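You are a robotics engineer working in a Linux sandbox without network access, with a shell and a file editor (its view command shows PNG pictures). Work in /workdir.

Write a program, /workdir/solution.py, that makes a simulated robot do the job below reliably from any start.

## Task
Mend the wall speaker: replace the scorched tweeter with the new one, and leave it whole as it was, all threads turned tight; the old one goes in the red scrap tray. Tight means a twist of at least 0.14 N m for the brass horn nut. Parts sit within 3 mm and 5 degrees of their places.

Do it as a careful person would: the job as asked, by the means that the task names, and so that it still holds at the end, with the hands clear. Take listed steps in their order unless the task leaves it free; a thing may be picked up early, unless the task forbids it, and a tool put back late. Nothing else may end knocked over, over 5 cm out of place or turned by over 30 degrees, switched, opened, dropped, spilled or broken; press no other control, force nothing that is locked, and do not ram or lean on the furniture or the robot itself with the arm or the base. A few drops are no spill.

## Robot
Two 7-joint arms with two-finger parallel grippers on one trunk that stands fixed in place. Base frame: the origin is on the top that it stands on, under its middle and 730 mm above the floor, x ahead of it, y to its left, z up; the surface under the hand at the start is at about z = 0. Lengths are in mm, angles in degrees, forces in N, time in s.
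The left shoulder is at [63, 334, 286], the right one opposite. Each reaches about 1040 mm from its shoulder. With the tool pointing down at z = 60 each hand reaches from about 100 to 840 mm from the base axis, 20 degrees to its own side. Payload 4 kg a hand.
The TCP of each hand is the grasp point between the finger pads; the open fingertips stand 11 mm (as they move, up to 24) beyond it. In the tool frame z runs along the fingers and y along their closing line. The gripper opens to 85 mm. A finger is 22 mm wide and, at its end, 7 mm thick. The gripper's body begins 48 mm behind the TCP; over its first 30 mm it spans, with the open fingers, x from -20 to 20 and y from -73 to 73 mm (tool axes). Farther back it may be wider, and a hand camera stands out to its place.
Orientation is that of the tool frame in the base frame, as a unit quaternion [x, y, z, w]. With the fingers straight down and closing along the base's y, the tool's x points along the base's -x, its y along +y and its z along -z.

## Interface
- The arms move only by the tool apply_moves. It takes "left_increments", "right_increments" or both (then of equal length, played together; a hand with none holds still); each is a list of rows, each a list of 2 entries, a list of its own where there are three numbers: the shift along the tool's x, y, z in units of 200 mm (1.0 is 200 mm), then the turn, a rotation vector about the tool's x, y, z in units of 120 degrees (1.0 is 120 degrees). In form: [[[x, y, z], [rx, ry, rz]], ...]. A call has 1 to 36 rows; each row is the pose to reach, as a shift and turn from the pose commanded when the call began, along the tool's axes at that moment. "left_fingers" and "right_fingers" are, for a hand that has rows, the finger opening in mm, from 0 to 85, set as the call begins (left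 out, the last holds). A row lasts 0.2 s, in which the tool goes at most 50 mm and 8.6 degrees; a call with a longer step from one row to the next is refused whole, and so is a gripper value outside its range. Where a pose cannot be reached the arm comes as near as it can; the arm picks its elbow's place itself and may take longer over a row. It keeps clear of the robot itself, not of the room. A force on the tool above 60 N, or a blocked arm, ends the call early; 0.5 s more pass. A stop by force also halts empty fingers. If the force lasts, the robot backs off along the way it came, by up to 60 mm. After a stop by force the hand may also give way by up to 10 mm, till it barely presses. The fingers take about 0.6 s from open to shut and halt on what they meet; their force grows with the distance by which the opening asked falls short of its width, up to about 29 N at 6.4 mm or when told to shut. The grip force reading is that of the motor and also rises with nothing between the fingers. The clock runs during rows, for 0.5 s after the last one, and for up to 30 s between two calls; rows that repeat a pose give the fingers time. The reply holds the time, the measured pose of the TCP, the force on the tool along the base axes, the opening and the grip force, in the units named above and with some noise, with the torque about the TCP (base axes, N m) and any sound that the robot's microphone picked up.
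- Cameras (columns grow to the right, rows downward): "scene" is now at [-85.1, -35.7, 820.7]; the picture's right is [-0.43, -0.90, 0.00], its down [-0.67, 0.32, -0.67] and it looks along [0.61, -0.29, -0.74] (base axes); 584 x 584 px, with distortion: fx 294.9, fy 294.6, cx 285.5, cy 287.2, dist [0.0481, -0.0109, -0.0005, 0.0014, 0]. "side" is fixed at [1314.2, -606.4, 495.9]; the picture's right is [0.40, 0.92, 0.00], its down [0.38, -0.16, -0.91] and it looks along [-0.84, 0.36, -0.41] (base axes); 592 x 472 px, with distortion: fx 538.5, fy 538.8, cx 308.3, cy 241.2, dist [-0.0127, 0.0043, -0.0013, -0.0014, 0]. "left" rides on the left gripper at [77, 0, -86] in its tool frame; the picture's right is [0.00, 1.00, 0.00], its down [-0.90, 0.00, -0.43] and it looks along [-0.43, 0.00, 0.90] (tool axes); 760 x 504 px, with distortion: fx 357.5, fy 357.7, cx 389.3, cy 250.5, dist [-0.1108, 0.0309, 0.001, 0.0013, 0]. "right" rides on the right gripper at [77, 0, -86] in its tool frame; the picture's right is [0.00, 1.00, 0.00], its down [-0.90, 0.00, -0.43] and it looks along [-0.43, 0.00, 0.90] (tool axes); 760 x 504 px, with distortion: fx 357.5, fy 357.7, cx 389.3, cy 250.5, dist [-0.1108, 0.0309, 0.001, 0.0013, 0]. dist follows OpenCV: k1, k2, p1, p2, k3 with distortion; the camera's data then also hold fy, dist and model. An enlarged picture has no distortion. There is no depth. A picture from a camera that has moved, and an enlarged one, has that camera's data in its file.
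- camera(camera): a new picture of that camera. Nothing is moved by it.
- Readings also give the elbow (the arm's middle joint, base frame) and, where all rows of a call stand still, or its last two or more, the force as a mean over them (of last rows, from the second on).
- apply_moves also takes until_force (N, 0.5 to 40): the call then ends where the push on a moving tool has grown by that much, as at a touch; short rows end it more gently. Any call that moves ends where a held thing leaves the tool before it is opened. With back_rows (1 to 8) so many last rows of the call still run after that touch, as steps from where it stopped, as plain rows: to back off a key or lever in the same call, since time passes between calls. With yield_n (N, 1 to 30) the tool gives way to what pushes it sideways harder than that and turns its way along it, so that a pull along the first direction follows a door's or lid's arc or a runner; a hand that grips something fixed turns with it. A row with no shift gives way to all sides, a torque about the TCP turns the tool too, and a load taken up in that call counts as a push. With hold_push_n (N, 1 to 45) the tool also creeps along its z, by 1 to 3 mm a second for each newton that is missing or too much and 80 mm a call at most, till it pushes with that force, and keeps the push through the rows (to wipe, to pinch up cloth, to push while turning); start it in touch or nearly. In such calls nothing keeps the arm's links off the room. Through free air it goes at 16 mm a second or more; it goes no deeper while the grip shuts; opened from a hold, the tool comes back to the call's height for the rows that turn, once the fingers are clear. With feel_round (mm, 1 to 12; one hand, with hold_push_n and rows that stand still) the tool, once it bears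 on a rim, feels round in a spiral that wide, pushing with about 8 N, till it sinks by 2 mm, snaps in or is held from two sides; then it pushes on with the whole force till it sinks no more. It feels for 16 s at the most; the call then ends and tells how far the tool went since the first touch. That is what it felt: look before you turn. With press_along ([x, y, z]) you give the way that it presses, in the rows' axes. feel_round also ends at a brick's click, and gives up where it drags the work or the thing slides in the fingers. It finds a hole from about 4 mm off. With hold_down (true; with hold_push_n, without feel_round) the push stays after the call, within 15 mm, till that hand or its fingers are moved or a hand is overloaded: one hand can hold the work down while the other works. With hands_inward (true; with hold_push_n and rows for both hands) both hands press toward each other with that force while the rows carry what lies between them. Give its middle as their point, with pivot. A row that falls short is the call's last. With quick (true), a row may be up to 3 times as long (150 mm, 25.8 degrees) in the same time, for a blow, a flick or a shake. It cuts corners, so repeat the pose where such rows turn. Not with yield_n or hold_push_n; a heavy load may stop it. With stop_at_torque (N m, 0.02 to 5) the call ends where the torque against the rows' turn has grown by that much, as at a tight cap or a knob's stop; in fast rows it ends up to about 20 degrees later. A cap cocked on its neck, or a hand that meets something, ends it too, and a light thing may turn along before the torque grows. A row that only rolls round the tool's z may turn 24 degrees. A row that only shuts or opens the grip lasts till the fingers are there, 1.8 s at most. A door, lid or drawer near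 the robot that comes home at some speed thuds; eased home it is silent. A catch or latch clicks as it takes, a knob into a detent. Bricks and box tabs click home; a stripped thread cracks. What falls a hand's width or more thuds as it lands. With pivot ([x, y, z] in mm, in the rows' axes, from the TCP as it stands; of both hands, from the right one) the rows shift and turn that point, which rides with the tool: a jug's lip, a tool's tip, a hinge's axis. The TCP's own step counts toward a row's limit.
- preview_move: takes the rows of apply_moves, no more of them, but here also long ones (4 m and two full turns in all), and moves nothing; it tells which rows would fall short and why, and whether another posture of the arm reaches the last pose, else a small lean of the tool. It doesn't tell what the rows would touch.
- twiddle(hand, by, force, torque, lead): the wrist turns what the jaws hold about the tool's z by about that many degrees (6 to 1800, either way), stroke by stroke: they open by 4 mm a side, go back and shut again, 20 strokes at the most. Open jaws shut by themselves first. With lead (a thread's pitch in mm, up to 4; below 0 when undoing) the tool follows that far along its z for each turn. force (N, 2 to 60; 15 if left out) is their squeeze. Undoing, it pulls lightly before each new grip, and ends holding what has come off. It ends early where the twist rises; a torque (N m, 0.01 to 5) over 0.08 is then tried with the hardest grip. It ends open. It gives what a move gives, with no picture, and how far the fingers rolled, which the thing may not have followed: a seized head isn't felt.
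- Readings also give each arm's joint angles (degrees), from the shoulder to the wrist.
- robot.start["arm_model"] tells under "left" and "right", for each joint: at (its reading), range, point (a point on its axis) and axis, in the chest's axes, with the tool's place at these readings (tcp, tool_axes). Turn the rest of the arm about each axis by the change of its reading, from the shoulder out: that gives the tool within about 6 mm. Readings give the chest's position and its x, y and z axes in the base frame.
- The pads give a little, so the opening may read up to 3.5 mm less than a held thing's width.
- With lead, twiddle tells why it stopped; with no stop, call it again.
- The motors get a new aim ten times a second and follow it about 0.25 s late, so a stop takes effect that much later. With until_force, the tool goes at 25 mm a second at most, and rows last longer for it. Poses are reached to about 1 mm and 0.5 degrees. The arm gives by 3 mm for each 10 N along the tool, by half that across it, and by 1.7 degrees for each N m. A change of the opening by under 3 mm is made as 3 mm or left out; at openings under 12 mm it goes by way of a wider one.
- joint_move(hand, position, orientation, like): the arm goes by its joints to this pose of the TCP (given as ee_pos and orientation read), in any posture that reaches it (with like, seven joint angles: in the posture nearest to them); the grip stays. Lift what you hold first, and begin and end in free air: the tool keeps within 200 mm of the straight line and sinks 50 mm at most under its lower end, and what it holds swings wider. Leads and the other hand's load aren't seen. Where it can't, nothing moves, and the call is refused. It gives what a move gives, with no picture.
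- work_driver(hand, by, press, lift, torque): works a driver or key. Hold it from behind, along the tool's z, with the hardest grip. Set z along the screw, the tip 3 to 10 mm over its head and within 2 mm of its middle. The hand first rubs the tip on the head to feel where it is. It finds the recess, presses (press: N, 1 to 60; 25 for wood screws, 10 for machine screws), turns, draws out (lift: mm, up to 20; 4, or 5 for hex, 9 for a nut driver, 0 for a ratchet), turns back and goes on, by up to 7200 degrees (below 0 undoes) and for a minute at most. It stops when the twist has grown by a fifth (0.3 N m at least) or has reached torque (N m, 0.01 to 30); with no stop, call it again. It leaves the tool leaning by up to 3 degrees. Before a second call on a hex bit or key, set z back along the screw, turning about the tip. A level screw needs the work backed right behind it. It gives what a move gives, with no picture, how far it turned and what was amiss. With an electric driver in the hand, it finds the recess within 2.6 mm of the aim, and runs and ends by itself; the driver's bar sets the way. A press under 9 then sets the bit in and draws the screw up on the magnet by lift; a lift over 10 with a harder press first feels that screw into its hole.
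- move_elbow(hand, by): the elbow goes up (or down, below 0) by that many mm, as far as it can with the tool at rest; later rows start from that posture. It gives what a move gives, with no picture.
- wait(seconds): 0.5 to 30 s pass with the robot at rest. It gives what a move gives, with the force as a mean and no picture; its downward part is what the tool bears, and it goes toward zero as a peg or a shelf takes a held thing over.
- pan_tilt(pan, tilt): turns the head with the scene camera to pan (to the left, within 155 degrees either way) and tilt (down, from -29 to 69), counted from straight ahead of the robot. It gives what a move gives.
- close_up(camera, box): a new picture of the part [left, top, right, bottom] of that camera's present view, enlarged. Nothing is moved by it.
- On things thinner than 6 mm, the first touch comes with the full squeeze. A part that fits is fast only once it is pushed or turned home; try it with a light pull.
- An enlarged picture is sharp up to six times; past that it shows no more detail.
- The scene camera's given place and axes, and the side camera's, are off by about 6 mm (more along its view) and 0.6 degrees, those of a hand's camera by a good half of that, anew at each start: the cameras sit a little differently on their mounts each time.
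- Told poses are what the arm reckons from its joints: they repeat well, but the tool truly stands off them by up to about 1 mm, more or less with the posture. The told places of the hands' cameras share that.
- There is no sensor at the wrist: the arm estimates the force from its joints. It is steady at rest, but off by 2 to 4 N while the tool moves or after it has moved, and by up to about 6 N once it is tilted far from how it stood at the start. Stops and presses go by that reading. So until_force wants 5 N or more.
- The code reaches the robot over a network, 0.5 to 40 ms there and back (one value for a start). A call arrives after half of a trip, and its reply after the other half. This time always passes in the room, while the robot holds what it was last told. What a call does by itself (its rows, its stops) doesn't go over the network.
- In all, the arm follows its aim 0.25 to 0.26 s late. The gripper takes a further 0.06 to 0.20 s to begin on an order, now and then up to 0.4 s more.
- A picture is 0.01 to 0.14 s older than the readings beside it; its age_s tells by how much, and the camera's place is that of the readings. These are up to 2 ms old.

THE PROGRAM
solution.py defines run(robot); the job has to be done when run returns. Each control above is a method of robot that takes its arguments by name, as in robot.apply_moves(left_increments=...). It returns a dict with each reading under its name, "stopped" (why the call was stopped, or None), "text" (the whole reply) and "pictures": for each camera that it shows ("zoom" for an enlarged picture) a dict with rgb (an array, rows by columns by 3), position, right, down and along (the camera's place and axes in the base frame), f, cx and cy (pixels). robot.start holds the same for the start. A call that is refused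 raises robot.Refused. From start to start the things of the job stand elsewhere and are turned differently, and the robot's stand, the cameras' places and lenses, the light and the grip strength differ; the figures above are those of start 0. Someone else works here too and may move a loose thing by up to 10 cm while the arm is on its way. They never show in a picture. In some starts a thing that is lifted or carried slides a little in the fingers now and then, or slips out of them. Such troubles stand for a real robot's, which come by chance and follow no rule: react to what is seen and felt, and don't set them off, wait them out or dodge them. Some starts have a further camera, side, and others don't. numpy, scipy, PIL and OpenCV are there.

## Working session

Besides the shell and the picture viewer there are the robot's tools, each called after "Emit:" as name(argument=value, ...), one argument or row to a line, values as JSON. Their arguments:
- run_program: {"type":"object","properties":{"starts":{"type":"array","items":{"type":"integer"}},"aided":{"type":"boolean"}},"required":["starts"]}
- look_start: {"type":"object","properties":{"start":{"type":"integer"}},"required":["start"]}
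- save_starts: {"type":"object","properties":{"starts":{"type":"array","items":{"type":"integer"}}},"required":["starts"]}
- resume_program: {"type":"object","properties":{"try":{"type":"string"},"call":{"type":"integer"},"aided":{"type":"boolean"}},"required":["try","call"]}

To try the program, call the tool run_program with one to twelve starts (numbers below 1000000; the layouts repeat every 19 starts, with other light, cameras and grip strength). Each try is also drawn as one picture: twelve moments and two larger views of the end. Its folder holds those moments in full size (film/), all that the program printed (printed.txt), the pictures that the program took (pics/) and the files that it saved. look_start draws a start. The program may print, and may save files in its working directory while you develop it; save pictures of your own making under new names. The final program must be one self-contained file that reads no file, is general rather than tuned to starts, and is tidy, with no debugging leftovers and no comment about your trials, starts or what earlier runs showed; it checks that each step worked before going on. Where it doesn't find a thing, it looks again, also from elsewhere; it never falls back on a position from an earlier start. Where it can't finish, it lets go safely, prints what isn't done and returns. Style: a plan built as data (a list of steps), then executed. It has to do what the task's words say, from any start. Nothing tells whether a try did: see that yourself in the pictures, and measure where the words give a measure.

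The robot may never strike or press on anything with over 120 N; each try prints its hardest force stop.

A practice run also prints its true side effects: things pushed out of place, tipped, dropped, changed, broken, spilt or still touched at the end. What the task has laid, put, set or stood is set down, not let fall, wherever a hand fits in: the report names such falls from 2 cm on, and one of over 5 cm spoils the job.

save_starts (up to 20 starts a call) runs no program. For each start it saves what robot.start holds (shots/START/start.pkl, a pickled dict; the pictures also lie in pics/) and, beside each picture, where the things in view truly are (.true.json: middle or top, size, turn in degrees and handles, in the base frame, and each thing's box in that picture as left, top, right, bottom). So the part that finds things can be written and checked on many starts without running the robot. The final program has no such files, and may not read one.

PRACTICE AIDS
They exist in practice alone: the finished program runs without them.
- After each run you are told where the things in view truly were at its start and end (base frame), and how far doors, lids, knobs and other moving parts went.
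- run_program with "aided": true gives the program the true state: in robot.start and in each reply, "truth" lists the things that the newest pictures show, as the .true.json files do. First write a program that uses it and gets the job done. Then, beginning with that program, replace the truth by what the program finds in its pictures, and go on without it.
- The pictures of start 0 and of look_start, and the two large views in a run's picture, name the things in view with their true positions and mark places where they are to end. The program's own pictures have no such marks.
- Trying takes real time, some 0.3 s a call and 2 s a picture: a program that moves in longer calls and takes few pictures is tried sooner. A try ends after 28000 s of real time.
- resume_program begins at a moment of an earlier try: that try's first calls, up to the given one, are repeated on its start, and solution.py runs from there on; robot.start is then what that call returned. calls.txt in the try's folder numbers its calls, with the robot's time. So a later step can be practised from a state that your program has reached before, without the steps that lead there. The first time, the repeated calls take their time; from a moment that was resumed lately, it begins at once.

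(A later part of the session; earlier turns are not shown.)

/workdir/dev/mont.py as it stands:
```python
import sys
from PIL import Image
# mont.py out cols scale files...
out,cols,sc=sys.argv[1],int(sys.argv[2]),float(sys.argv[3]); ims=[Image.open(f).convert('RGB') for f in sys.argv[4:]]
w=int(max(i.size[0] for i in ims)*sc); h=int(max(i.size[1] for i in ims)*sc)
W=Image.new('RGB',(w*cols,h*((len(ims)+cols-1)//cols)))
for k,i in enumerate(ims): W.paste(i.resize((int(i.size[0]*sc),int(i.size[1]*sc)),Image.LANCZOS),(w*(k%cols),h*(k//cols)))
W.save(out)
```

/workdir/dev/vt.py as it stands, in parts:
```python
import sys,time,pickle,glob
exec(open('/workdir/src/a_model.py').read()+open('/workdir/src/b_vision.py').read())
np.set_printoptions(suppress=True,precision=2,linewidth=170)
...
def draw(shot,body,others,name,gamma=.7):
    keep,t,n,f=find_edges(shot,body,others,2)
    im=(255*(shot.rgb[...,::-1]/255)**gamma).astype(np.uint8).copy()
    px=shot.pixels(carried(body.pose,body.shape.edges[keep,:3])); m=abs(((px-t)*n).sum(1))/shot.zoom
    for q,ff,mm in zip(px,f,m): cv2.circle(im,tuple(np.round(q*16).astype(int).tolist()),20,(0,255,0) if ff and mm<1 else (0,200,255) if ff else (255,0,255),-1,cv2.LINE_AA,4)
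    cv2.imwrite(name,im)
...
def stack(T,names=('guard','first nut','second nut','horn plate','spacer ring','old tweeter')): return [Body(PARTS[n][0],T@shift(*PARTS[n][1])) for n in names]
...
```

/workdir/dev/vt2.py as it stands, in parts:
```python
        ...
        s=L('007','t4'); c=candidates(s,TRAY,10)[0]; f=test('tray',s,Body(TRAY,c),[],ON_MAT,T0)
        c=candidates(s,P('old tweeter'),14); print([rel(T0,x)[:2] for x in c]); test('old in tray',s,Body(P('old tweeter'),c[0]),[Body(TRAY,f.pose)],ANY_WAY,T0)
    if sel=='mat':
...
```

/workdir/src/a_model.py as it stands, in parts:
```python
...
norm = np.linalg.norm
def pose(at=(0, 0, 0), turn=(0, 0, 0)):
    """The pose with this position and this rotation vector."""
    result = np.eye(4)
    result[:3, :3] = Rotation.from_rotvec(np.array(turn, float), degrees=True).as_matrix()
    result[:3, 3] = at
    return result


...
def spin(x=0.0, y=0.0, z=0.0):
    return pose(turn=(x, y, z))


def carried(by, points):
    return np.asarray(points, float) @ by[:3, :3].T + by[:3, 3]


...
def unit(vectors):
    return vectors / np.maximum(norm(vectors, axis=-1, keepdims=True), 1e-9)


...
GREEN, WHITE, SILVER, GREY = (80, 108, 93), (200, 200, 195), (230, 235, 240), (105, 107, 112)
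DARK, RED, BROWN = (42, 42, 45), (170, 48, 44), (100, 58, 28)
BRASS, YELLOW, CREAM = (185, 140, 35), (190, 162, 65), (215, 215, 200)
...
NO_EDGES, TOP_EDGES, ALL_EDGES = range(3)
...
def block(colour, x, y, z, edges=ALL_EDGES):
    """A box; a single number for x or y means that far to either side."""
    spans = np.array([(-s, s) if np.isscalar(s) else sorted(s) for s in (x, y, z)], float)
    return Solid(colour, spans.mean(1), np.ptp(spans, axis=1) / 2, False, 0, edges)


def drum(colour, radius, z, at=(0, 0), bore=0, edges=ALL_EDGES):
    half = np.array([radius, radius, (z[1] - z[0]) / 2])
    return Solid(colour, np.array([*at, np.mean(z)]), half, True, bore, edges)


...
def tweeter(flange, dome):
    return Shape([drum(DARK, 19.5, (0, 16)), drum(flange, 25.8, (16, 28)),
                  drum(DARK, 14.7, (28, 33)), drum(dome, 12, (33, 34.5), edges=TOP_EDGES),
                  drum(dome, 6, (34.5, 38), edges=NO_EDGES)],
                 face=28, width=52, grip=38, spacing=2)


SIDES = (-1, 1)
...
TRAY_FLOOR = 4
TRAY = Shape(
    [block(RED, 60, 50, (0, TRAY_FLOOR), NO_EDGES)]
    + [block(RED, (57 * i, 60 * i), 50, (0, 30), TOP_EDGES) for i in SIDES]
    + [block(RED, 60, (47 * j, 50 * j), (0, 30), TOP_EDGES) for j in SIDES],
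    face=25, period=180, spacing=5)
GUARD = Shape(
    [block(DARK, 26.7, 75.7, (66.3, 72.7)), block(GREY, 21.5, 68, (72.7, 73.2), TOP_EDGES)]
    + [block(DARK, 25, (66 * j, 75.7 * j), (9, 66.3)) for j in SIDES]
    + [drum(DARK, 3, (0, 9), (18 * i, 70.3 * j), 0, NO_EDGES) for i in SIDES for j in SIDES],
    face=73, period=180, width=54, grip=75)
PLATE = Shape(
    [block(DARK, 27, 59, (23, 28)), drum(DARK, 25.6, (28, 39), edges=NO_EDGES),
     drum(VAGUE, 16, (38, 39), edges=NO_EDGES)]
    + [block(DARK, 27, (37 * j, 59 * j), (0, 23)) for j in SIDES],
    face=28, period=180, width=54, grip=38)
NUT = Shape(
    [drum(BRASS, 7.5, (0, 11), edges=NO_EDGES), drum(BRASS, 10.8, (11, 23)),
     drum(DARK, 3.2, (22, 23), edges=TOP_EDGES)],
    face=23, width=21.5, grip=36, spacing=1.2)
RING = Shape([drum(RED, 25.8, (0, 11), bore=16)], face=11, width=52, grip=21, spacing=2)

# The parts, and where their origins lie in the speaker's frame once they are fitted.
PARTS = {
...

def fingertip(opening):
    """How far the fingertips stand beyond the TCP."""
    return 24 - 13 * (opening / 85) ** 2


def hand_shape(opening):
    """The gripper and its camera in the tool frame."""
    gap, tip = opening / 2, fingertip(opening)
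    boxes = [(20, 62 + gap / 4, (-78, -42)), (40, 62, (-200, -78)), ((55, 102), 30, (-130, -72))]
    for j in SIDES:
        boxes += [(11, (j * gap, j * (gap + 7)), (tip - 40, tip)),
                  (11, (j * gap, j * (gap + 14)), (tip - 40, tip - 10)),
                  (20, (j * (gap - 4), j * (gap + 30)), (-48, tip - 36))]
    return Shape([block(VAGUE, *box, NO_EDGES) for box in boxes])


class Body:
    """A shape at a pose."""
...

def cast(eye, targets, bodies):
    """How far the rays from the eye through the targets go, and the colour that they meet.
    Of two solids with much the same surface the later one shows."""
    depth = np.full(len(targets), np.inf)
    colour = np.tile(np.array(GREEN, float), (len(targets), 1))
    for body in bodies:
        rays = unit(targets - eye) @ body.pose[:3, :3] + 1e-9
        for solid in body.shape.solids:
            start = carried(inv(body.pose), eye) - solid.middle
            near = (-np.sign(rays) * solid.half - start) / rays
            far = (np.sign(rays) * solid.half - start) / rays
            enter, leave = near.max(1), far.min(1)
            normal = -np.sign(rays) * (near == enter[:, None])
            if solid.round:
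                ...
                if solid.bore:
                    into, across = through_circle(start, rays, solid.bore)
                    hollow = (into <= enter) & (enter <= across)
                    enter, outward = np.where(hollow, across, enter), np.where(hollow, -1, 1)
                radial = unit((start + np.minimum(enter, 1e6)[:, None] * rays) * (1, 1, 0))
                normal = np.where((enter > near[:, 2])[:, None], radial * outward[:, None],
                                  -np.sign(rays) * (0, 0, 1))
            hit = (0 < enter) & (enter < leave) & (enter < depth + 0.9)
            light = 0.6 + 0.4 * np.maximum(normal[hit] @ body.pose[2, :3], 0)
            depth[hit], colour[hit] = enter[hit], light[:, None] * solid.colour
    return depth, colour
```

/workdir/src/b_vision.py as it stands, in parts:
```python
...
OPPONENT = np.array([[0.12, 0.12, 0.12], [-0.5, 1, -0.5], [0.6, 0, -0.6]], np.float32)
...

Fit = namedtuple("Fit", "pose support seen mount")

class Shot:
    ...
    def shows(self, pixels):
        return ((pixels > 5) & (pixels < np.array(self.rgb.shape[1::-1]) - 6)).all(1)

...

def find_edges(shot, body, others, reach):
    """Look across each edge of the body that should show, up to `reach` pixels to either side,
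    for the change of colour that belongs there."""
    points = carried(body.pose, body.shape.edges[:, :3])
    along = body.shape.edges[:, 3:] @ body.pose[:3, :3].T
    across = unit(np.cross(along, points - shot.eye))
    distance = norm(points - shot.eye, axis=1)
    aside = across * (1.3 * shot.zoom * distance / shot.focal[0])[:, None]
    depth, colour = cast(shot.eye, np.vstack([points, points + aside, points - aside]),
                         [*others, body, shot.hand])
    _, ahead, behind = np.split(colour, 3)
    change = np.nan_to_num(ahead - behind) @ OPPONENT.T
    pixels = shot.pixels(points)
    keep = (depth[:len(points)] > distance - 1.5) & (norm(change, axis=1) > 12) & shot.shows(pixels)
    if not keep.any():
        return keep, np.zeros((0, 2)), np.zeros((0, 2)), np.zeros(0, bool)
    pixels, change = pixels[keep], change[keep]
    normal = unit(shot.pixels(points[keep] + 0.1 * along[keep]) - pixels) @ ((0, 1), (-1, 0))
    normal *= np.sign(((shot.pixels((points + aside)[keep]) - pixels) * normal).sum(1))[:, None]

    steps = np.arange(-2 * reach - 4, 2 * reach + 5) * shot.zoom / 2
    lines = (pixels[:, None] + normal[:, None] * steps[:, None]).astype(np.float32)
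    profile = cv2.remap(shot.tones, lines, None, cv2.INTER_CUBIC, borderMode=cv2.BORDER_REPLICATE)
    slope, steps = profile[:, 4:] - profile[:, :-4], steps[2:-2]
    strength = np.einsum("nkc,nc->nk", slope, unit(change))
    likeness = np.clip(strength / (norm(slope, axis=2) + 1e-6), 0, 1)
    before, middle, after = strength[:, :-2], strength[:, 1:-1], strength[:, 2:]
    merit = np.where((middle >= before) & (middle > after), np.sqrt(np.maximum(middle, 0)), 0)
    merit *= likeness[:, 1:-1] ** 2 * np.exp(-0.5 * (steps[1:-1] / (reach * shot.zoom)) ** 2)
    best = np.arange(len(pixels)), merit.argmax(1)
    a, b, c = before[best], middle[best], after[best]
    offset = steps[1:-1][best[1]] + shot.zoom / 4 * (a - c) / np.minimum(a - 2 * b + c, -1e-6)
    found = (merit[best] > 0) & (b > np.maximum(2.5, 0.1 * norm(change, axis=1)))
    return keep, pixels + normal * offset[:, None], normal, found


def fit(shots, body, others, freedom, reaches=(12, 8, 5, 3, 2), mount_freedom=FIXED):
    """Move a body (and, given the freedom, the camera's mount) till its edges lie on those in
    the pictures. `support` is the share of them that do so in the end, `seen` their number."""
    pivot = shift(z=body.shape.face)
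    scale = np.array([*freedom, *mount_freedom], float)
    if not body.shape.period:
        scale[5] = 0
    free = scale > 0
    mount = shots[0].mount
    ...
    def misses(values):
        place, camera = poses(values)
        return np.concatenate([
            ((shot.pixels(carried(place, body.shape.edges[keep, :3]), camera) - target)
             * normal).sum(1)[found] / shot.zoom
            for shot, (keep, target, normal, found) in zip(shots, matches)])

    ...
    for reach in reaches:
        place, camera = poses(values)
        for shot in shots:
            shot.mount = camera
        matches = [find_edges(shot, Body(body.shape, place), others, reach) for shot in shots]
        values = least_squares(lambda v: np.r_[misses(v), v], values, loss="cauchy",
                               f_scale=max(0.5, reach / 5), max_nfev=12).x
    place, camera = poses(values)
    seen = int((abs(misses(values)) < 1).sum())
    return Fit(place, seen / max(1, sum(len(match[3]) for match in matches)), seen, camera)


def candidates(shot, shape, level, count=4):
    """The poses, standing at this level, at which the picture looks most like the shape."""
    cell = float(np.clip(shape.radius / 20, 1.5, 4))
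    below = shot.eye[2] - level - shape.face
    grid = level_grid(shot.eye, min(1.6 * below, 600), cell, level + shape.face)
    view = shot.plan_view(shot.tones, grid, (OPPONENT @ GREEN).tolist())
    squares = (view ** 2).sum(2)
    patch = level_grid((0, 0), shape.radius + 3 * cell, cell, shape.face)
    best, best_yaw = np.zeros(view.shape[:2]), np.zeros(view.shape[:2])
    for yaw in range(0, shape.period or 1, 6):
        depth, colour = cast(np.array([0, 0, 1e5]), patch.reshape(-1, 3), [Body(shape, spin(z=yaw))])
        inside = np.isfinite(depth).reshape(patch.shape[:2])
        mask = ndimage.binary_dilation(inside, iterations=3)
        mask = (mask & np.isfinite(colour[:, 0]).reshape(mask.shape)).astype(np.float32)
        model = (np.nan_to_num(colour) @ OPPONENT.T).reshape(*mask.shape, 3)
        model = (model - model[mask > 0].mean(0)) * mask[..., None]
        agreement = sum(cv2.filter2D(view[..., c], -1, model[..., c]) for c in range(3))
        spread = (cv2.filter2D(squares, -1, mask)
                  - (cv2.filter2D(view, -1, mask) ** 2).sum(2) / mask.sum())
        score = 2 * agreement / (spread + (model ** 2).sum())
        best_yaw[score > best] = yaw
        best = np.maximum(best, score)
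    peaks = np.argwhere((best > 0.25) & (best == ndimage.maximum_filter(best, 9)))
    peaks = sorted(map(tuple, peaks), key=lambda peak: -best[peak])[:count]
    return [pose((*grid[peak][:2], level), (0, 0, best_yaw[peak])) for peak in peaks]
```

View /tmp/m.png

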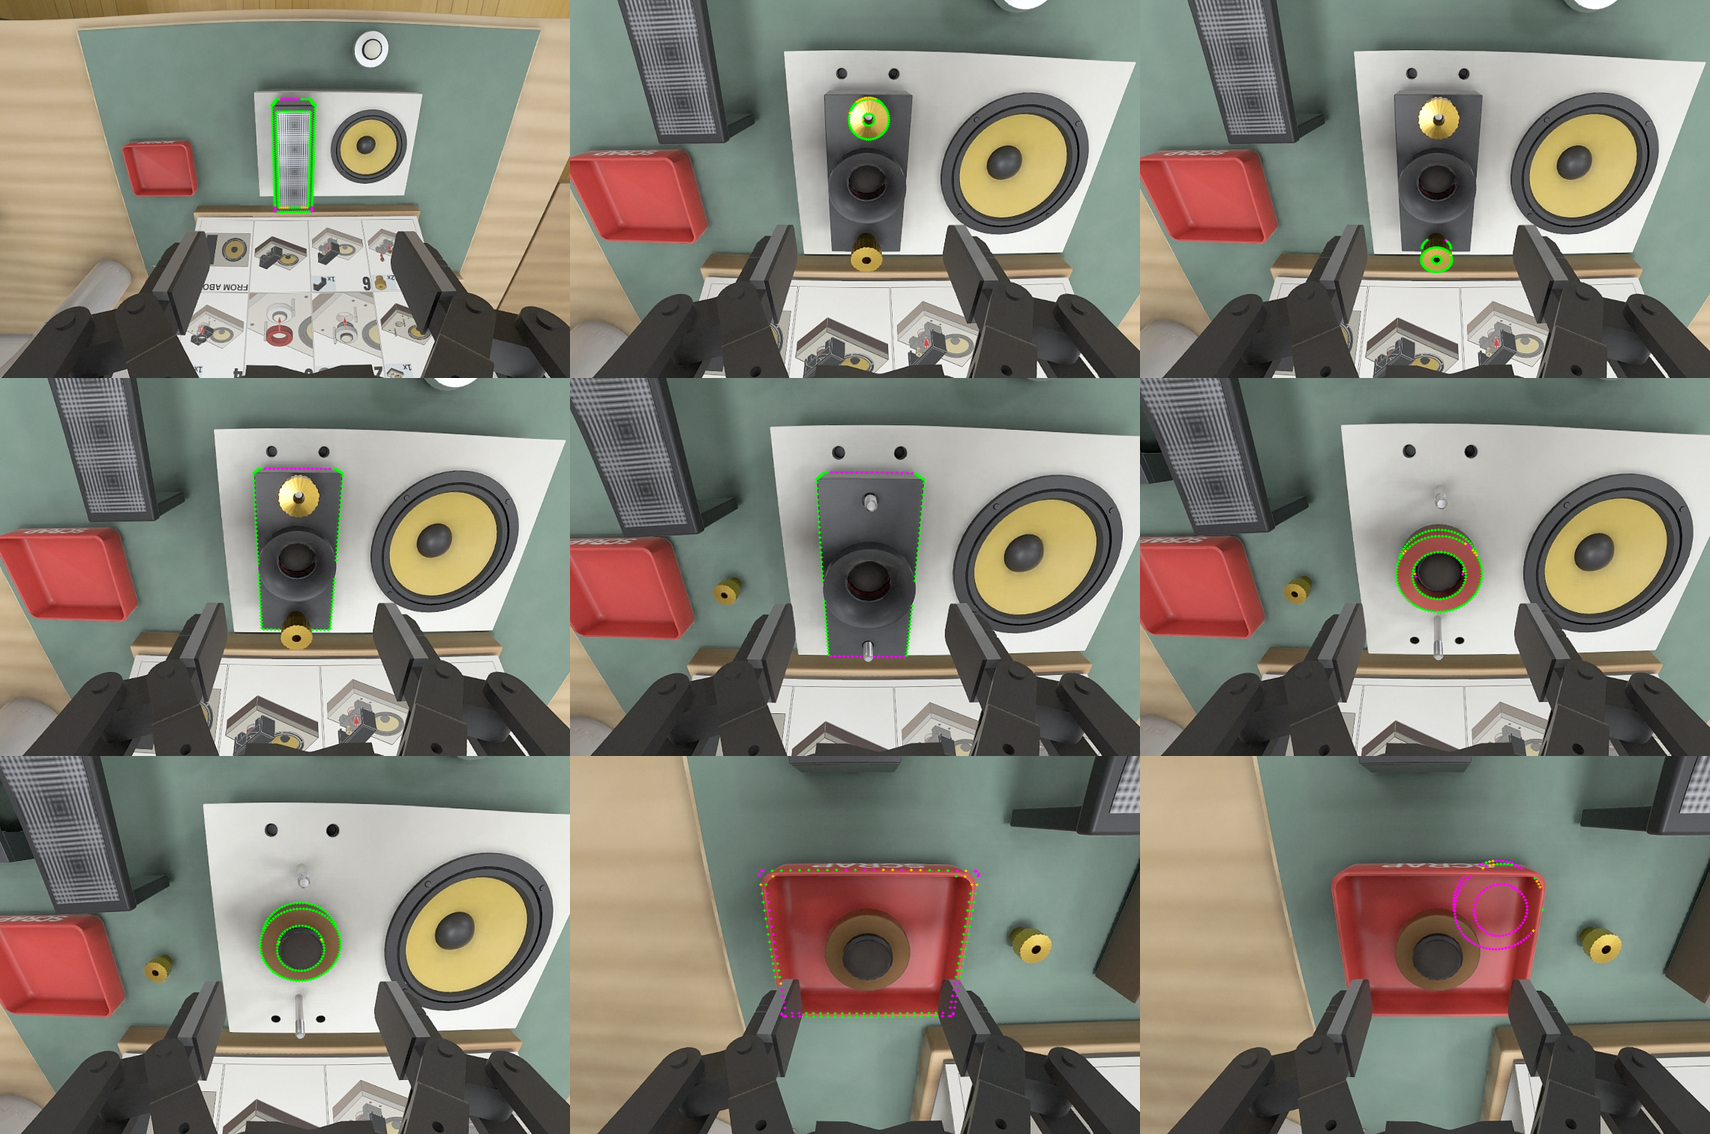

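```bash
cd /workdir/dev; python - <<'E'
from PIL import Image
Image.open('/tmp/e04.png').crop((300,100,520,400)).resize((660,900),Image.LANCZOS).save('/tmp/z.png')
E
rm -f /tmp/e??.png; python vt2.py hand;  python mont.py /tmp/m.png 3 0.75 /tmp/e??.png
```

```text
  tool [ -0.23   0.54 125.73] [-0.08  0.28 50.73  0.01  0.12 -0.2 ]
0 g1 guard               [ 0.16 -0.74  0.05  0.05  0.11 -0.04] sup 0.65 179 / 738
  tool [ -0.69   0.61 205.12] [ -0.51   0.33 130.12  -0.     0.13  -0.21]
1 g2 guard               [ 0.2  -0.72 -0.85  0.02  0.06  0.07] sup 0.68 183 / 738
  tool [ -0.05 -46.76 123.64] [ -0.25 -46.74  87.64  -0.53  -0.31   0.03]
2 a2z first nut          [ 0.46  1.33 -0.83 -0.02  0.87  3.05] sup 0.46 34 / 128
  tool [ -0.32  48.42 146.12] [ -0.29  48.38 110.12  -0.06  -0.04  -0.61]
3 n2z first nut          [-0.16  3.32 -2.32  0.   -0.12  1.39] sup 0.54 46 / 128
  tool [  0.18  53.53 132.05] [ 0.49 53.74 96.06 -0.36  0.49  0.33]
4 n3z first nut          [-0.43  2.   -3.24  0.02 -1.1   2.21] sup 0.60 51 / 128
  tool [ -0.31   0.55 120.26] [-0.28  0.48 82.26 -0.13  0.04 -0.11]
5 p2 horn plate          [ 0.01  0.26 -0.17  0.1  -0.14 -0.24] sup 0.79 74 / 512
  tool [ -0.22   1.72 120.7 ] [-0.17  1.7  99.7  -0.11  0.12 -0.08]
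6 r3 spacer ring         [ 0.06 -1.71  0.98  0.    0.08 -0.22] sup 0.77 140 / 262
  tool [ -0.54   0.42 110.73] [-0.51  0.38 72.73 -0.05 -0.05 -0.11]
7 t2 old tweeter         [ 0.08 -0.48 -1.3   0.    0.11 -0.25] sup 0.76 130 / 413
  tool [ -1.14   0.54 108.92] [-1.04  0.75 70.92 -0.19  0.14  0.31]
8 w6 old tweeter         [-0.04 -1.56 -1.03 -0.   -0.26 -0.73] sup 0.72 124 / 413
```

View /tmp/z.png

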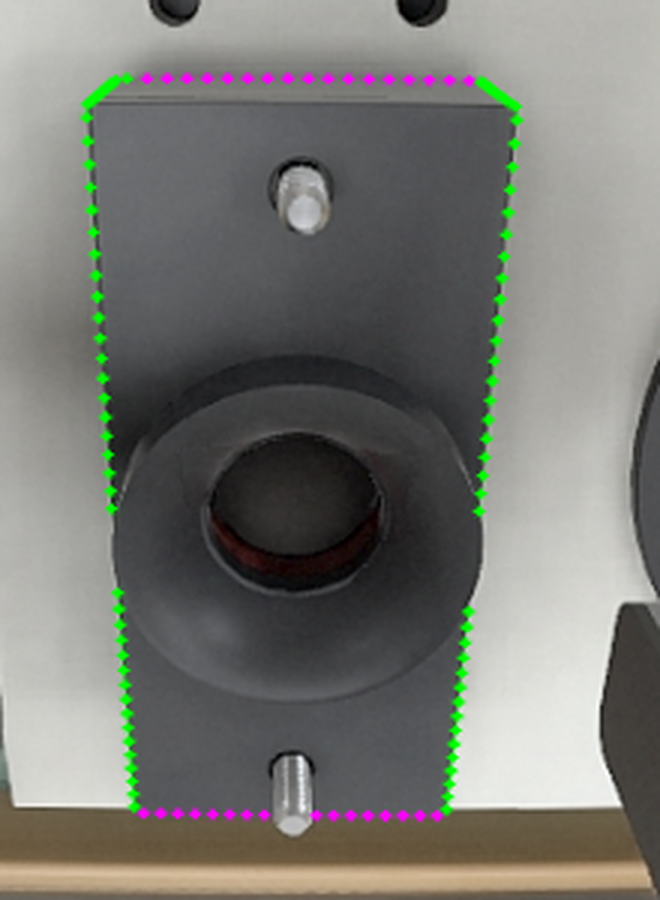

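View /tmp/m.png

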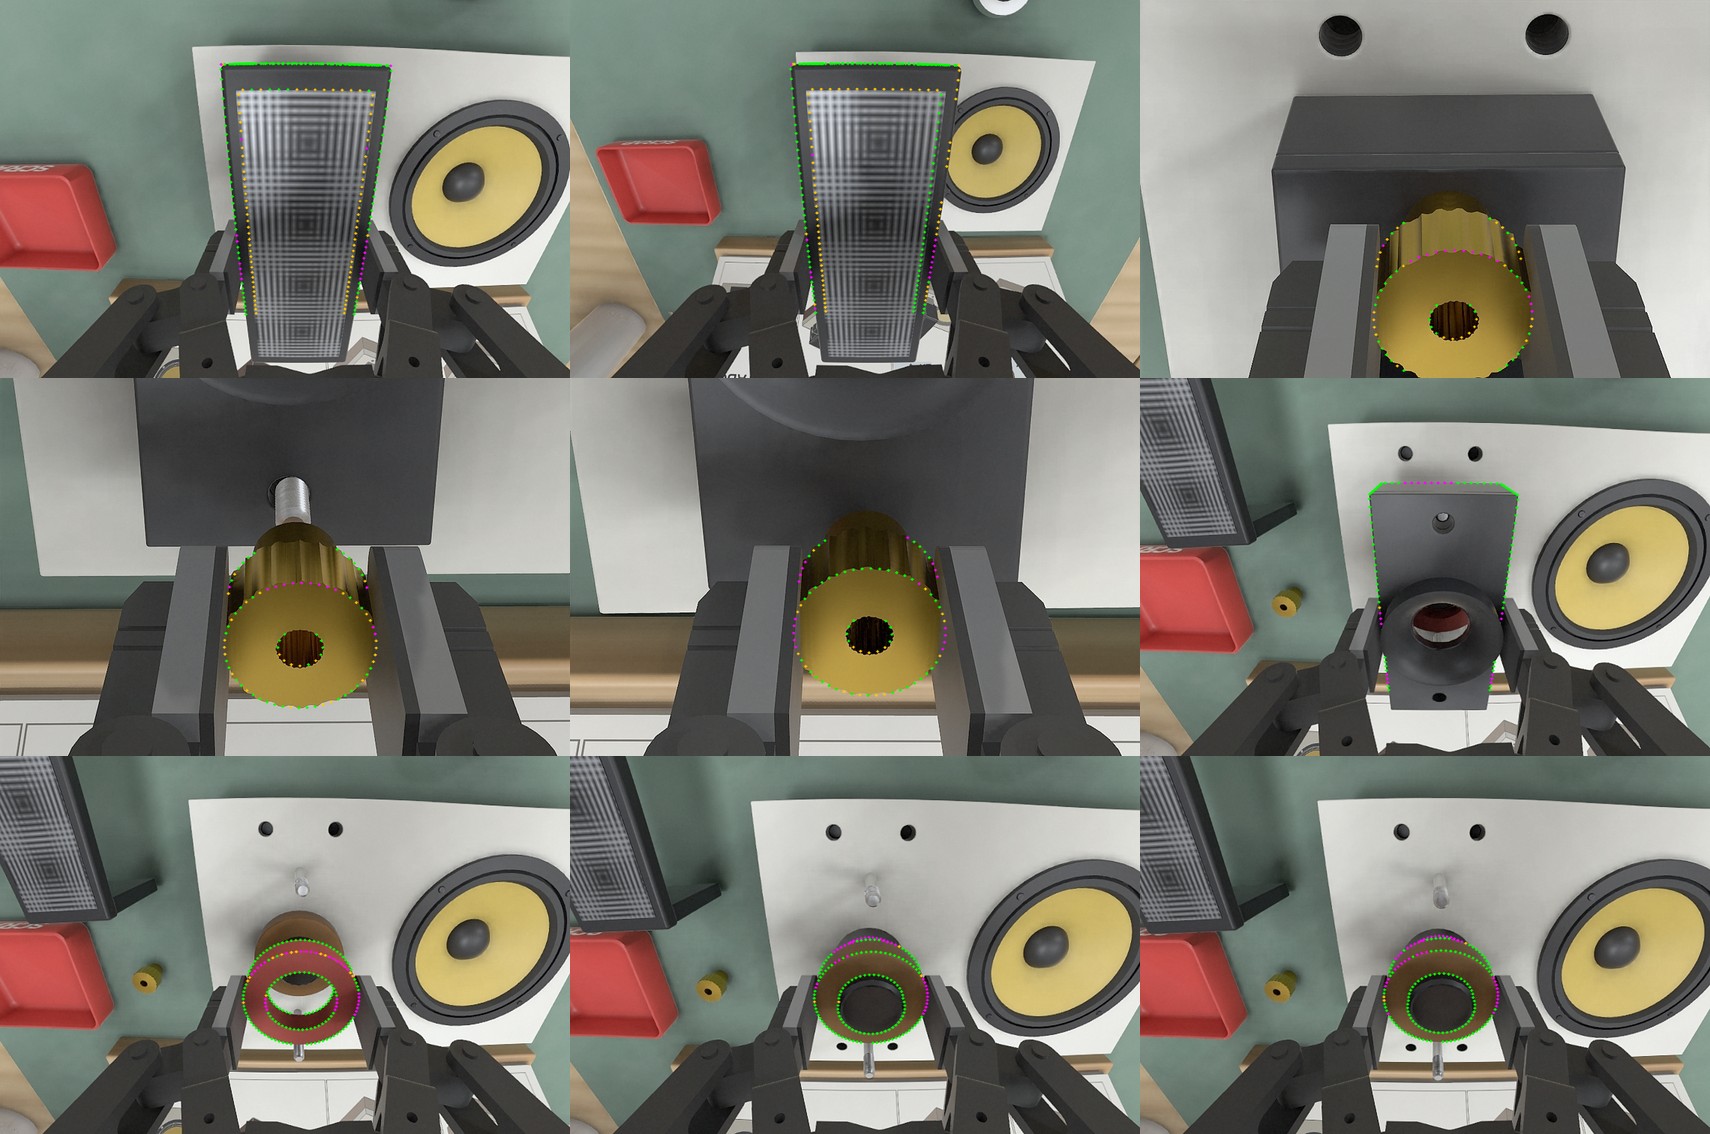

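```bash
cd /workdir/src; python - <<'E'
import re
a=open('a_model.py').read()
a=a.replace('''    boxes = [(20, 62 + gap / 4, (-78, -42)), (40, 62, (-200, -78)), ((55, 102), 30, (-130, -72))]
    for j in SIDES:
        boxes += [(11, (j * gap, j * (gap + 7)), (tip - 40, tip)),
                  (11, (j * gap, j * (gap + 14)), (tip - 40, tip - 10)),
                  (20, (j * (gap - 4), j * (gap + 30)), (-48, tip - 36))]
''','''    boxes = [(40, 55, (-200, -66)), ((55, 102), 30, (-130, -72))]
    for j in SIDES:
        boxes += [(11, (j * gap, j * (gap + 7)), (tip - 40, tip)),
                  (11, (j * gap, j * (gap + 14)), (tip - 40, tip - 10)),
                  (15, (j * gap, j * (gap + 30)), (-48, tip - 36)),
                  (20, (j * (gap + 8), j * (62 + gap / 4)), (-78, -40))]
''')
a=a.replace('''    + [block(RED, (57 * i, 60 * i), 50, (0, 30), TOP_EDGES) for i in SIDES]
    + [block(RED, 60, (47 * j, 50 * j), (0, 30), TOP_EDGES) for j in SIDES],''','''    + [block(RED, (57 * i, 60 * i), 44, (0, 30)) for i in SIDES]
    + [block(RED, 54, (47 * j, 50 * j), (0, 30)) for j in SIDES],''').replace("[block(RED, 60, 50, (0, TRAY_FLOOR), NO_EDGES)]","[block(RED, 58, 48, (0, TRAY_FLOOR), NO_EDGES)]")
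a=a.replace('''def cast(eye, targets, bodies):
    """How far the rays from the eye through the targets go, and the colour that they meet.
    Of two solids with much the same surface the later one shows."""
    depth = np.full(len(targets), np.inf)
    colour = np.tile(np.array(GREEN, float), (len(targets), 1))
''','''def cast(eye, targets, bodies, ground=GREEN):
    """How far the rays from the eye through the targets go, the colour that they meet and how
    well it is lit. Of two solids with much the same surface the later one shows."""
    depth, light = np.full(len(targets), np.inf), np.ones(len(targets))
    colour = np.tile(np.array(ground, float), (len(targets), 1))
''').replace('''            light = 0.6 + 0.4 * np.maximum(normal[hit] @ body.pose[2, :3], 0)
            depth[hit], colour[hit] = enter[hit], light[:, None] * solid.colour
    return depth, colour
''','''            depth[hit], colour[hit] = enter[hit], solid.colour
            light[hit] = 0.6 + 0.4 * np.maximum(normal[hit] @ body.pose[2, :3], 0)
    return depth, colour, light
''')
a=a[:a.index('# The parts, and where')]+'''# `seat` is where a part's origin lies in the speaker's frame once it is fitted, `entry` how far
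# above that it first meets its hole or stud.
Part = namedtuple("Part", "shape seat entry")
PARTS = {
    "guard": Part(GUARD, (0, 0, 51), 9),
    "first nut": Part(NUT, (0, -48, 88), 13),
    "second nut": Part(NUT, (0, 48, 88), 13),
    "horn plate": Part(PLATE, (0, 0, 60), 41),
    "spacer ring": Part(RING, (0, 0, 72), 10),
    "old tweeter": Part(tweeter(BROWN, DARK), (0, 0, 44), 16),
    "new tweeter": Part(tweeter(SILVER, CREAM), (0, 0, 44), 16),
}


'''+a[a.index('def fingertip'):]
a=a.replace("drum(BRASS, 10.8, (11, 23))","drum(BRASS, 10.55, (11, 23))")
open('a_model.py','w').write(a)
b=open('b_vision.py').read()
i,j=b.index('def find_edges'),b.index('def fit(')
b=b[:i]+'''def find_edges(shot, body, others, reach):
    """Look across each edge of the body that should show, up to `reach` pixels to either side,
    for the change of colour that belongs there. Either face of a crease may be the brighter."""
    points = carried(body.pose, body.shape.edges[:, :3])
    along = body.shape.edges[:, 3:] @ body.pose[:3, :3].T
    distance = norm(points - shot.eye, axis=1)
    aside = unit(np.cross(along, points - shot.eye))
    aside *= (1.3 * shot.zoom * distance / shot.focal[0])[:, None]
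    depth, colour, light = (np.split(result, 3) for result in cast(
        shot.eye, np.vstack([points, points + aside, points - aside]), [*others, body, shot.hand]))
    change = colour[1] * light[1][:, None] - colour[2] * light[2][:, None]
    change = np.nan_to_num(change) @ OPPONENT.T
    crease = (colour[1] == colour[2]).all(1)
    pixels = shot.pixels(points)
    keep = (depth[0] > distance - 1.5) & shot.shows(pixels)
    keep &= norm(change, axis=1) > np.where(crease, 4, 12)
    if not keep.any():
        return Match(keep, pixels[keep], pixels[keep], keep[keep], keep[keep])
    points, pixels, change, crease = points[keep], pixels[keep], change[keep], crease[keep]
    normal = unit(shot.pixels(points + 0.1 * along[keep]) - pixels) @ ((0, 1), (-1, 0))
    normal *= np.sign(((shot.pixels(points + aside[keep]) - pixels) * normal).sum(1))[:, None]

    steps = np.arange(-2 * reach - 4, 2 * reach + 5) * shot.zoom / 2
    lines = (pixels[:, None] + normal[:, None] * steps[:, None]).astype(np.float32)
    profile = cv2.remap(shot.tones, lines, None, cv2.INTER_CUBIC, borderMode=cv2.BORDER_REPLICATE)
    slope, steps = profile[:, 4:] - profile[:, :-4], steps[3:-3]
    strength = np.einsum("nkc,nc->nk", slope, unit(change))
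    strength[crease] = abs(strength[crease])
    likeness = np.clip(strength / (norm(slope, axis=2) + 1e-6), 0, 1)
    before, middle, after = strength[:, :-2], strength[:, 1:-1], strength[:, 2:]
    merit = np.where((middle >= before) & (middle > after), np.sqrt(np.maximum(middle, 0)), 0)
    merit *= likeness[:, 1:-1] ** 2 * np.exp(-0.5 * (steps / (reach * shot.zoom)) ** 2)
    best = np.arange(len(pixels)), merit.argmax(1)
    a, b, c = before[best], middle[best], after[best]
    offset = steps[best[1]] + shot.zoom / 4 * (a - c) / np.minimum(a - 2 * b + c, -1e-6)
    found = (merit[best] > 0) & (b > np.maximum(2.5, 0.06 * norm(change, axis=1)))
    return Match(keep, pixels + normal * offset[:, None], normal, found, ~crease)


'''+b[j:]
b=b.replace('Fit = namedtuple("Fit", "pose support seen mount")','Match = namedtuple("Match", "keep target normal found telling")\nFit = namedtuple("Fit", "pose support seen mount")')
b=b.replace('''            ((shot.pixels(carried(place, body.shape.edges[keep, :3]), camera) - target)
             * normal).sum(1)[found] / shot.zoom
            for shot, (keep, target, normal, found) in zip(shots, matches)])''','''            ((shot.pixels(carried(place, body.shape.edges[match.keep, :3]), camera) - match.target)
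             * match.normal).sum(1)[match.found] / shot.zoom
            for shot, match in zip(shots, matches)])''')
b=b.replace('''    seen = int((abs(misses(values)) < 1).sum())
    return Fit(place, seen / max(1, sum(len(match[3]) for match in matches)), seen, camera)''','''    telling = np.concatenate([match.telling[match.found] for match in matches])
    seen = int((abs(misses(values)[telling]) < 1.3).sum())
    return Fit(place, seen / max(1, sum(match.telling.sum() for match in matches)), seen, camera)''')
b=b.replace("def candidates(shot, shape, level, count=4):","def candidates(shot, shape, level, ground=GREEN, count=4):").replace("(OPPONENT @ GREEN).tolist()","(OPPONENT @ ground).tolist()")
b=b.replace('''        depth, colour = cast(np.array([0, 0, 1e5]), patch.reshape(-1, 3), [Body(shape, spin(z=yaw))])
''','''        depth, colour, _ = cast(np.array([0, 0, 1e5]), patch.reshape(-1, 3),
                                [Body(shape, spin(z=yaw))], ground)
''')
open('b_vision.py','w').write(b)
E
cd ../dev; sed -i 's/keep,t,n,f=find_edges/keep,t,n,f,_=find_edges/; s/mm<1 else/mm<1.3 else/' vt.py; sed -i "s/candidates(s,P('old tweeter'),14)/candidates(s,P('old tweeter'),14,RED)/" vt2.py;  python vt2.py hand | grep -v tool; python vt2.py seat | grep -v speaker; rm -f /tmp/e??.png; python vt2.py mat;  python mont.py /tmp/m.png 3 0.75 /tmp/e??.png
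```

```text
0 g1 guard               [ 0.14 -0.18  0.33 -0.03  0.05  0.25] sup 0.55 143 / 738
1 g2 guard               [ 0.2   0.68 -0.42  0.18 -0.02  0.82] sup 0.53 134 / 738
2 a2z first nut          [ 0.44 -0.32  1.33 -0.02  0.8   2.65] sup 0.80 40 / 126
3 n2z first nut          [-0.05  2.35 -0.35  0.   -0.06  3.04] sup 0.82 50 / 126
4 n3z first nut          [-0.42  0.4  -1.14  0.02 -1.29  2.03] sup 0.71 44 / 126
5 p2 horn plate          [ 0.03  0.26 -0.04  0.03 -0.16  0.26] sup 0.84 103 / 512
6 r3 spacer ring         [ 0.11 -1.63  0.93 -0.   -0.35 -0.63] sup 0.99 122 / 262
7 t2 old tweeter         [ 0.08 -0.42 -1.33  0.    0.04 -0.07] sup 0.83 120 / 413
8 w6 old tweeter         [-0.05 -1.42 -1.12 -0.   -0.37 -0.46] sup 0.83 121 / 413
0 top0 guard             [-0.08  0.11  3.76 -0.02  0.01 -0.95] sup 0.87 271 / 738
1 n0 first nut           [-0.1   0.75  3.87  0.02 -0.47  3.69] sup 0.81 62 / 126
2 n0 second nut          [ 0.   -0.44  1.67  0.   -0.1   1.78] sup 1.00 65 / 126
3 n0 horn plate          [-0.    0.17  0.29 -0.02 -0.11 -0.25] sup 0.89 108 / 512
4 p0 horn plate          [-0.04  0.05  0.2  -0.03 -0.27 -0.09] sup 0.75 94 / 512
5 r0 spacer ring         [-0.01 -0.33  0.67 -0.   -0.09 -0.46] sup 0.97 111 / 262
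6 t0 old tweeter         [ 0.13 -0.19  0.45  0.    0.19 -0.1 ] sup 1.00 139 / 413
7 tray                   [241.78  52.18  -0.     0.     0.    -0.07] sup 0.30 35 / 432
[array([242.14,  48.39]), array([315.04, -33.54]), array([319.55,  40.7 ]), array([310.15,  82.09])]
8 old in tray            [ 242.23   49.91    4.01    0.01    0.03 -135.2 ] sup 0.99 138 / 413
   0.4 []Traceback (most recent call last):
  File "/workdir/dev/vt2.py", line 25, in <module>
    test(n+' '+name,s,Body(P(name),c[0]),[Body(SPEAKER,T0)],ON_MAT,T0)
                                   ~^^^
IndexError: list index out of range
Traceback (most recent call last):
  File "/workdir/dev/mont.py", line 4, in <module>
    out,cols,sc=sys.argv[1],int(sys.argv[2]),float(sys.argv[3]); ims=[Image.open(f).convert('RGB') for f in sys.argv[4:]]
                                                                      ~~~~~~~~~~^^^
FileNotFoundError: [Errno 2] No such file or directory: '/tmp/e??.png'
```

View /tmp/m.png

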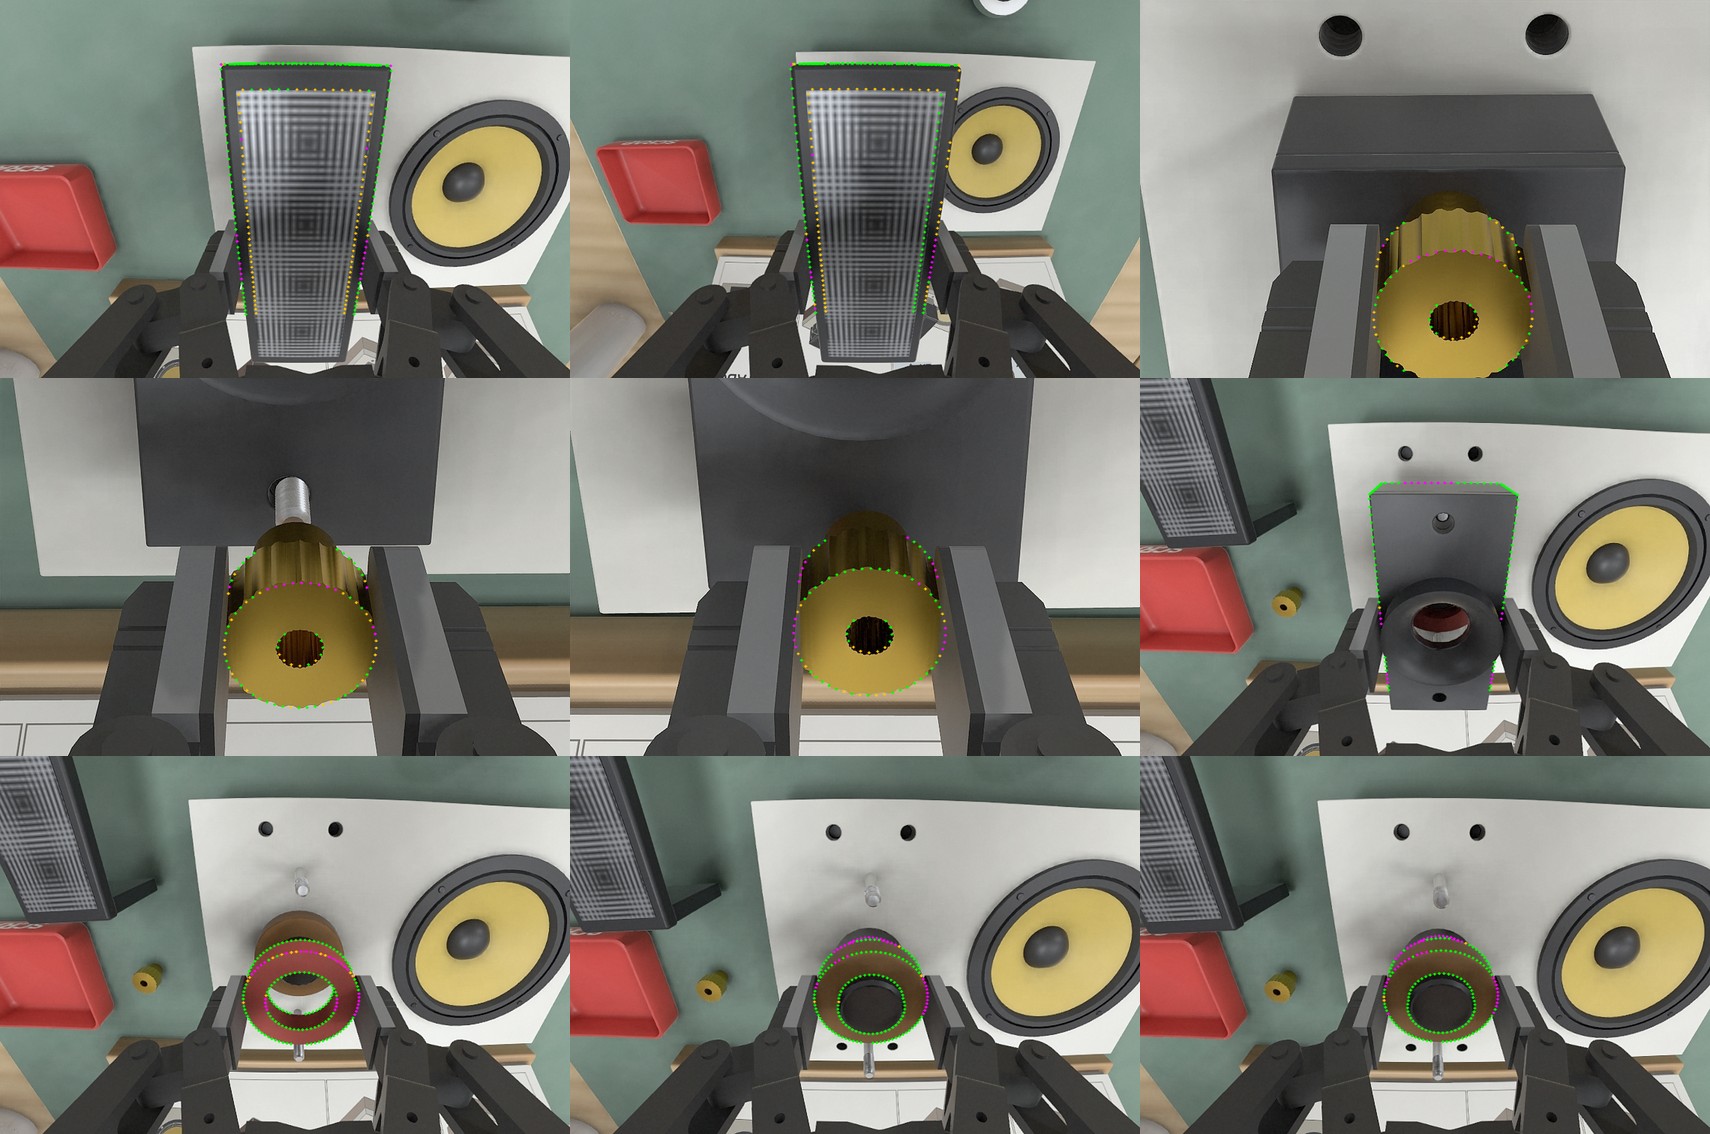

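```bash
cd /workdir/dev; cat > cl.py <<'E'
from vt import *
WOOD=(200,165,120)
PAL=[GREEN,WOOD,WHITE,GREY,DARK,RED,BROWN,BRASS]
def feat(rgb):
    l=np.log(np.asarray(rgb,np.float32)+12); return np.stack([l[...,0]-l[...,1],(l[...,2]-l[...,1])*.7,l[...,1]*.2],-1)
def classes(rgb):
    f=feat(cv2.GaussianBlur(rgb.astype(np.float32),(0,0),1.2)); return np.argmin(((f[...,None,:]-feat(PAL))**2).sum(-1),-1)
fs=[f'../runs/013_start{s}/c0.png' for s in (2,8,11,14,29)]+['../runs/009_start0/w3.png','../runs/010_start0/y0.png','../runs/010_start0/x0.png','../runs/003_start0/n0.png']
from PIL import Image
for i,f in enumerate(fs):
    rgb=np.array(Image.open(f).convert('RGB')); Image.fromarray(np.array(PAL,np.uint8)[classes(rgb)]).save(f'/tmp/e{i:02d}.png')
for s in range(19):
    rgb=np.array(Image.open(f'../shots/{s}/pics/000_right.png').convert('RGB')); c=classes(rgb); f=feat(rgb)
    print(s,'mat',np.median(rgb[c==0],0),np.median(f[c==0],0)[:2],'white',np.median(rgb[c==2],0),np.median(f[c==2],0)[:2],'finger',np.median(rgb[440:480,100:160].reshape(-1,3),0))
E
python cl.py; python mont.py /tmp/m.png 3 0.7 /tmp/e??.png
```

```text
0 mat [ 95. 119. 106.] [-0.2  -0.07] white [189. 188. 182.] [ 0.   -0.02] finger [26. 25. 25.]
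1 mat [83. 93. 74.] [-0.1  -0.14] white [192. 171. 151.] [ 0.11 -0.08] finger [27. 23. 19.]
2 mat [ 82. 103.  93.] [-0.2  -0.07] white [178. 178. 174.] [-0.01 -0.02] finger [33. 32. 31.]
3 mat [ 96. 116.  99.] [-0.16 -0.1 ] white [206. 199. 187.] [ 0.04 -0.04] finger [35. 33. 32.]
4 mat [ 93. 113.  97.] [-0.17 -0.09] white [183. 177. 166.] [ 0.03 -0.04] finger [32. 30. 28.]
5 mat [ 87. 104.  92.] [-0.17 -0.08] white [215. 212. 207.] [ 0.02 -0.03] finger [38. 36. 34.]
6 mat [ 96. 111.  91.] [-0.13 -0.13] white [223. 209. 188.] [ 0.06 -0.07] finger [34. 31. 27.]
7 mat [77. 95. 83.] [-0.19 -0.08] white [173. 170. 161.] [ 0.02 -0.03] finger [32. 31. 30.]
8 mat [102. 126. 105.] [-0.18 -0.12] white [139. 136. 119.] [ 0.03 -0.08] finger [37. 36. 32.]
9 mat [101. 132. 127.] [-0.24 -0.02] white [210. 214. 219.] [-0.02  0.02] finger [34. 35. 38.]
10 mat [ 92. 111.  97.] [-0.17 -0.08] white [161. 154. 146.] [ 0.04 -0.04] finger [36. 34. 33.]
11 mat [ 94. 117. 107.] [-0.2  -0.06] white [188. 186. 181.] [ 0.   -0.02] finger [20. 20. 19.]
12 mat [ 84. 103.  89.] [-0.18 -0.09] white [176. 171. 161.] [ 0.03 -0.04] finger [32.5 31.  29. ]
13 mat [114. 137. 117.] [-0.16 -0.1 ] white [229. 218. 202.] [ 0.04 -0.05] finger [46. 44. 41.]
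14 mat [132. 163. 143.] [-0.19 -0.08] white [174. 168. 156.] [ 0.02 -0.05] finger [52. 51. 48.]
15 mat [107. 126. 104.] [-0.15 -0.12] white [193. 180. 162.] [ 0.06 -0.07] finger [39. 36. 33.]
16 mat [ 97. 121. 107.] [-0.19 -0.08] white [198. 196. 190.] [ 0.01 -0.03] finger [39. 39. 38.]
17 mat [ 83. 106.  92.] [-0.21 -0.09] white [167. 166. 157.] [ 0.   -0.04] finger [21. 21. 21.]
18 mat [ 89. 106.  87.] [-0.16 -0.12] white [180. 172. 154.] [ 0.05 -0.07] finger [36. 34. 30.]
```

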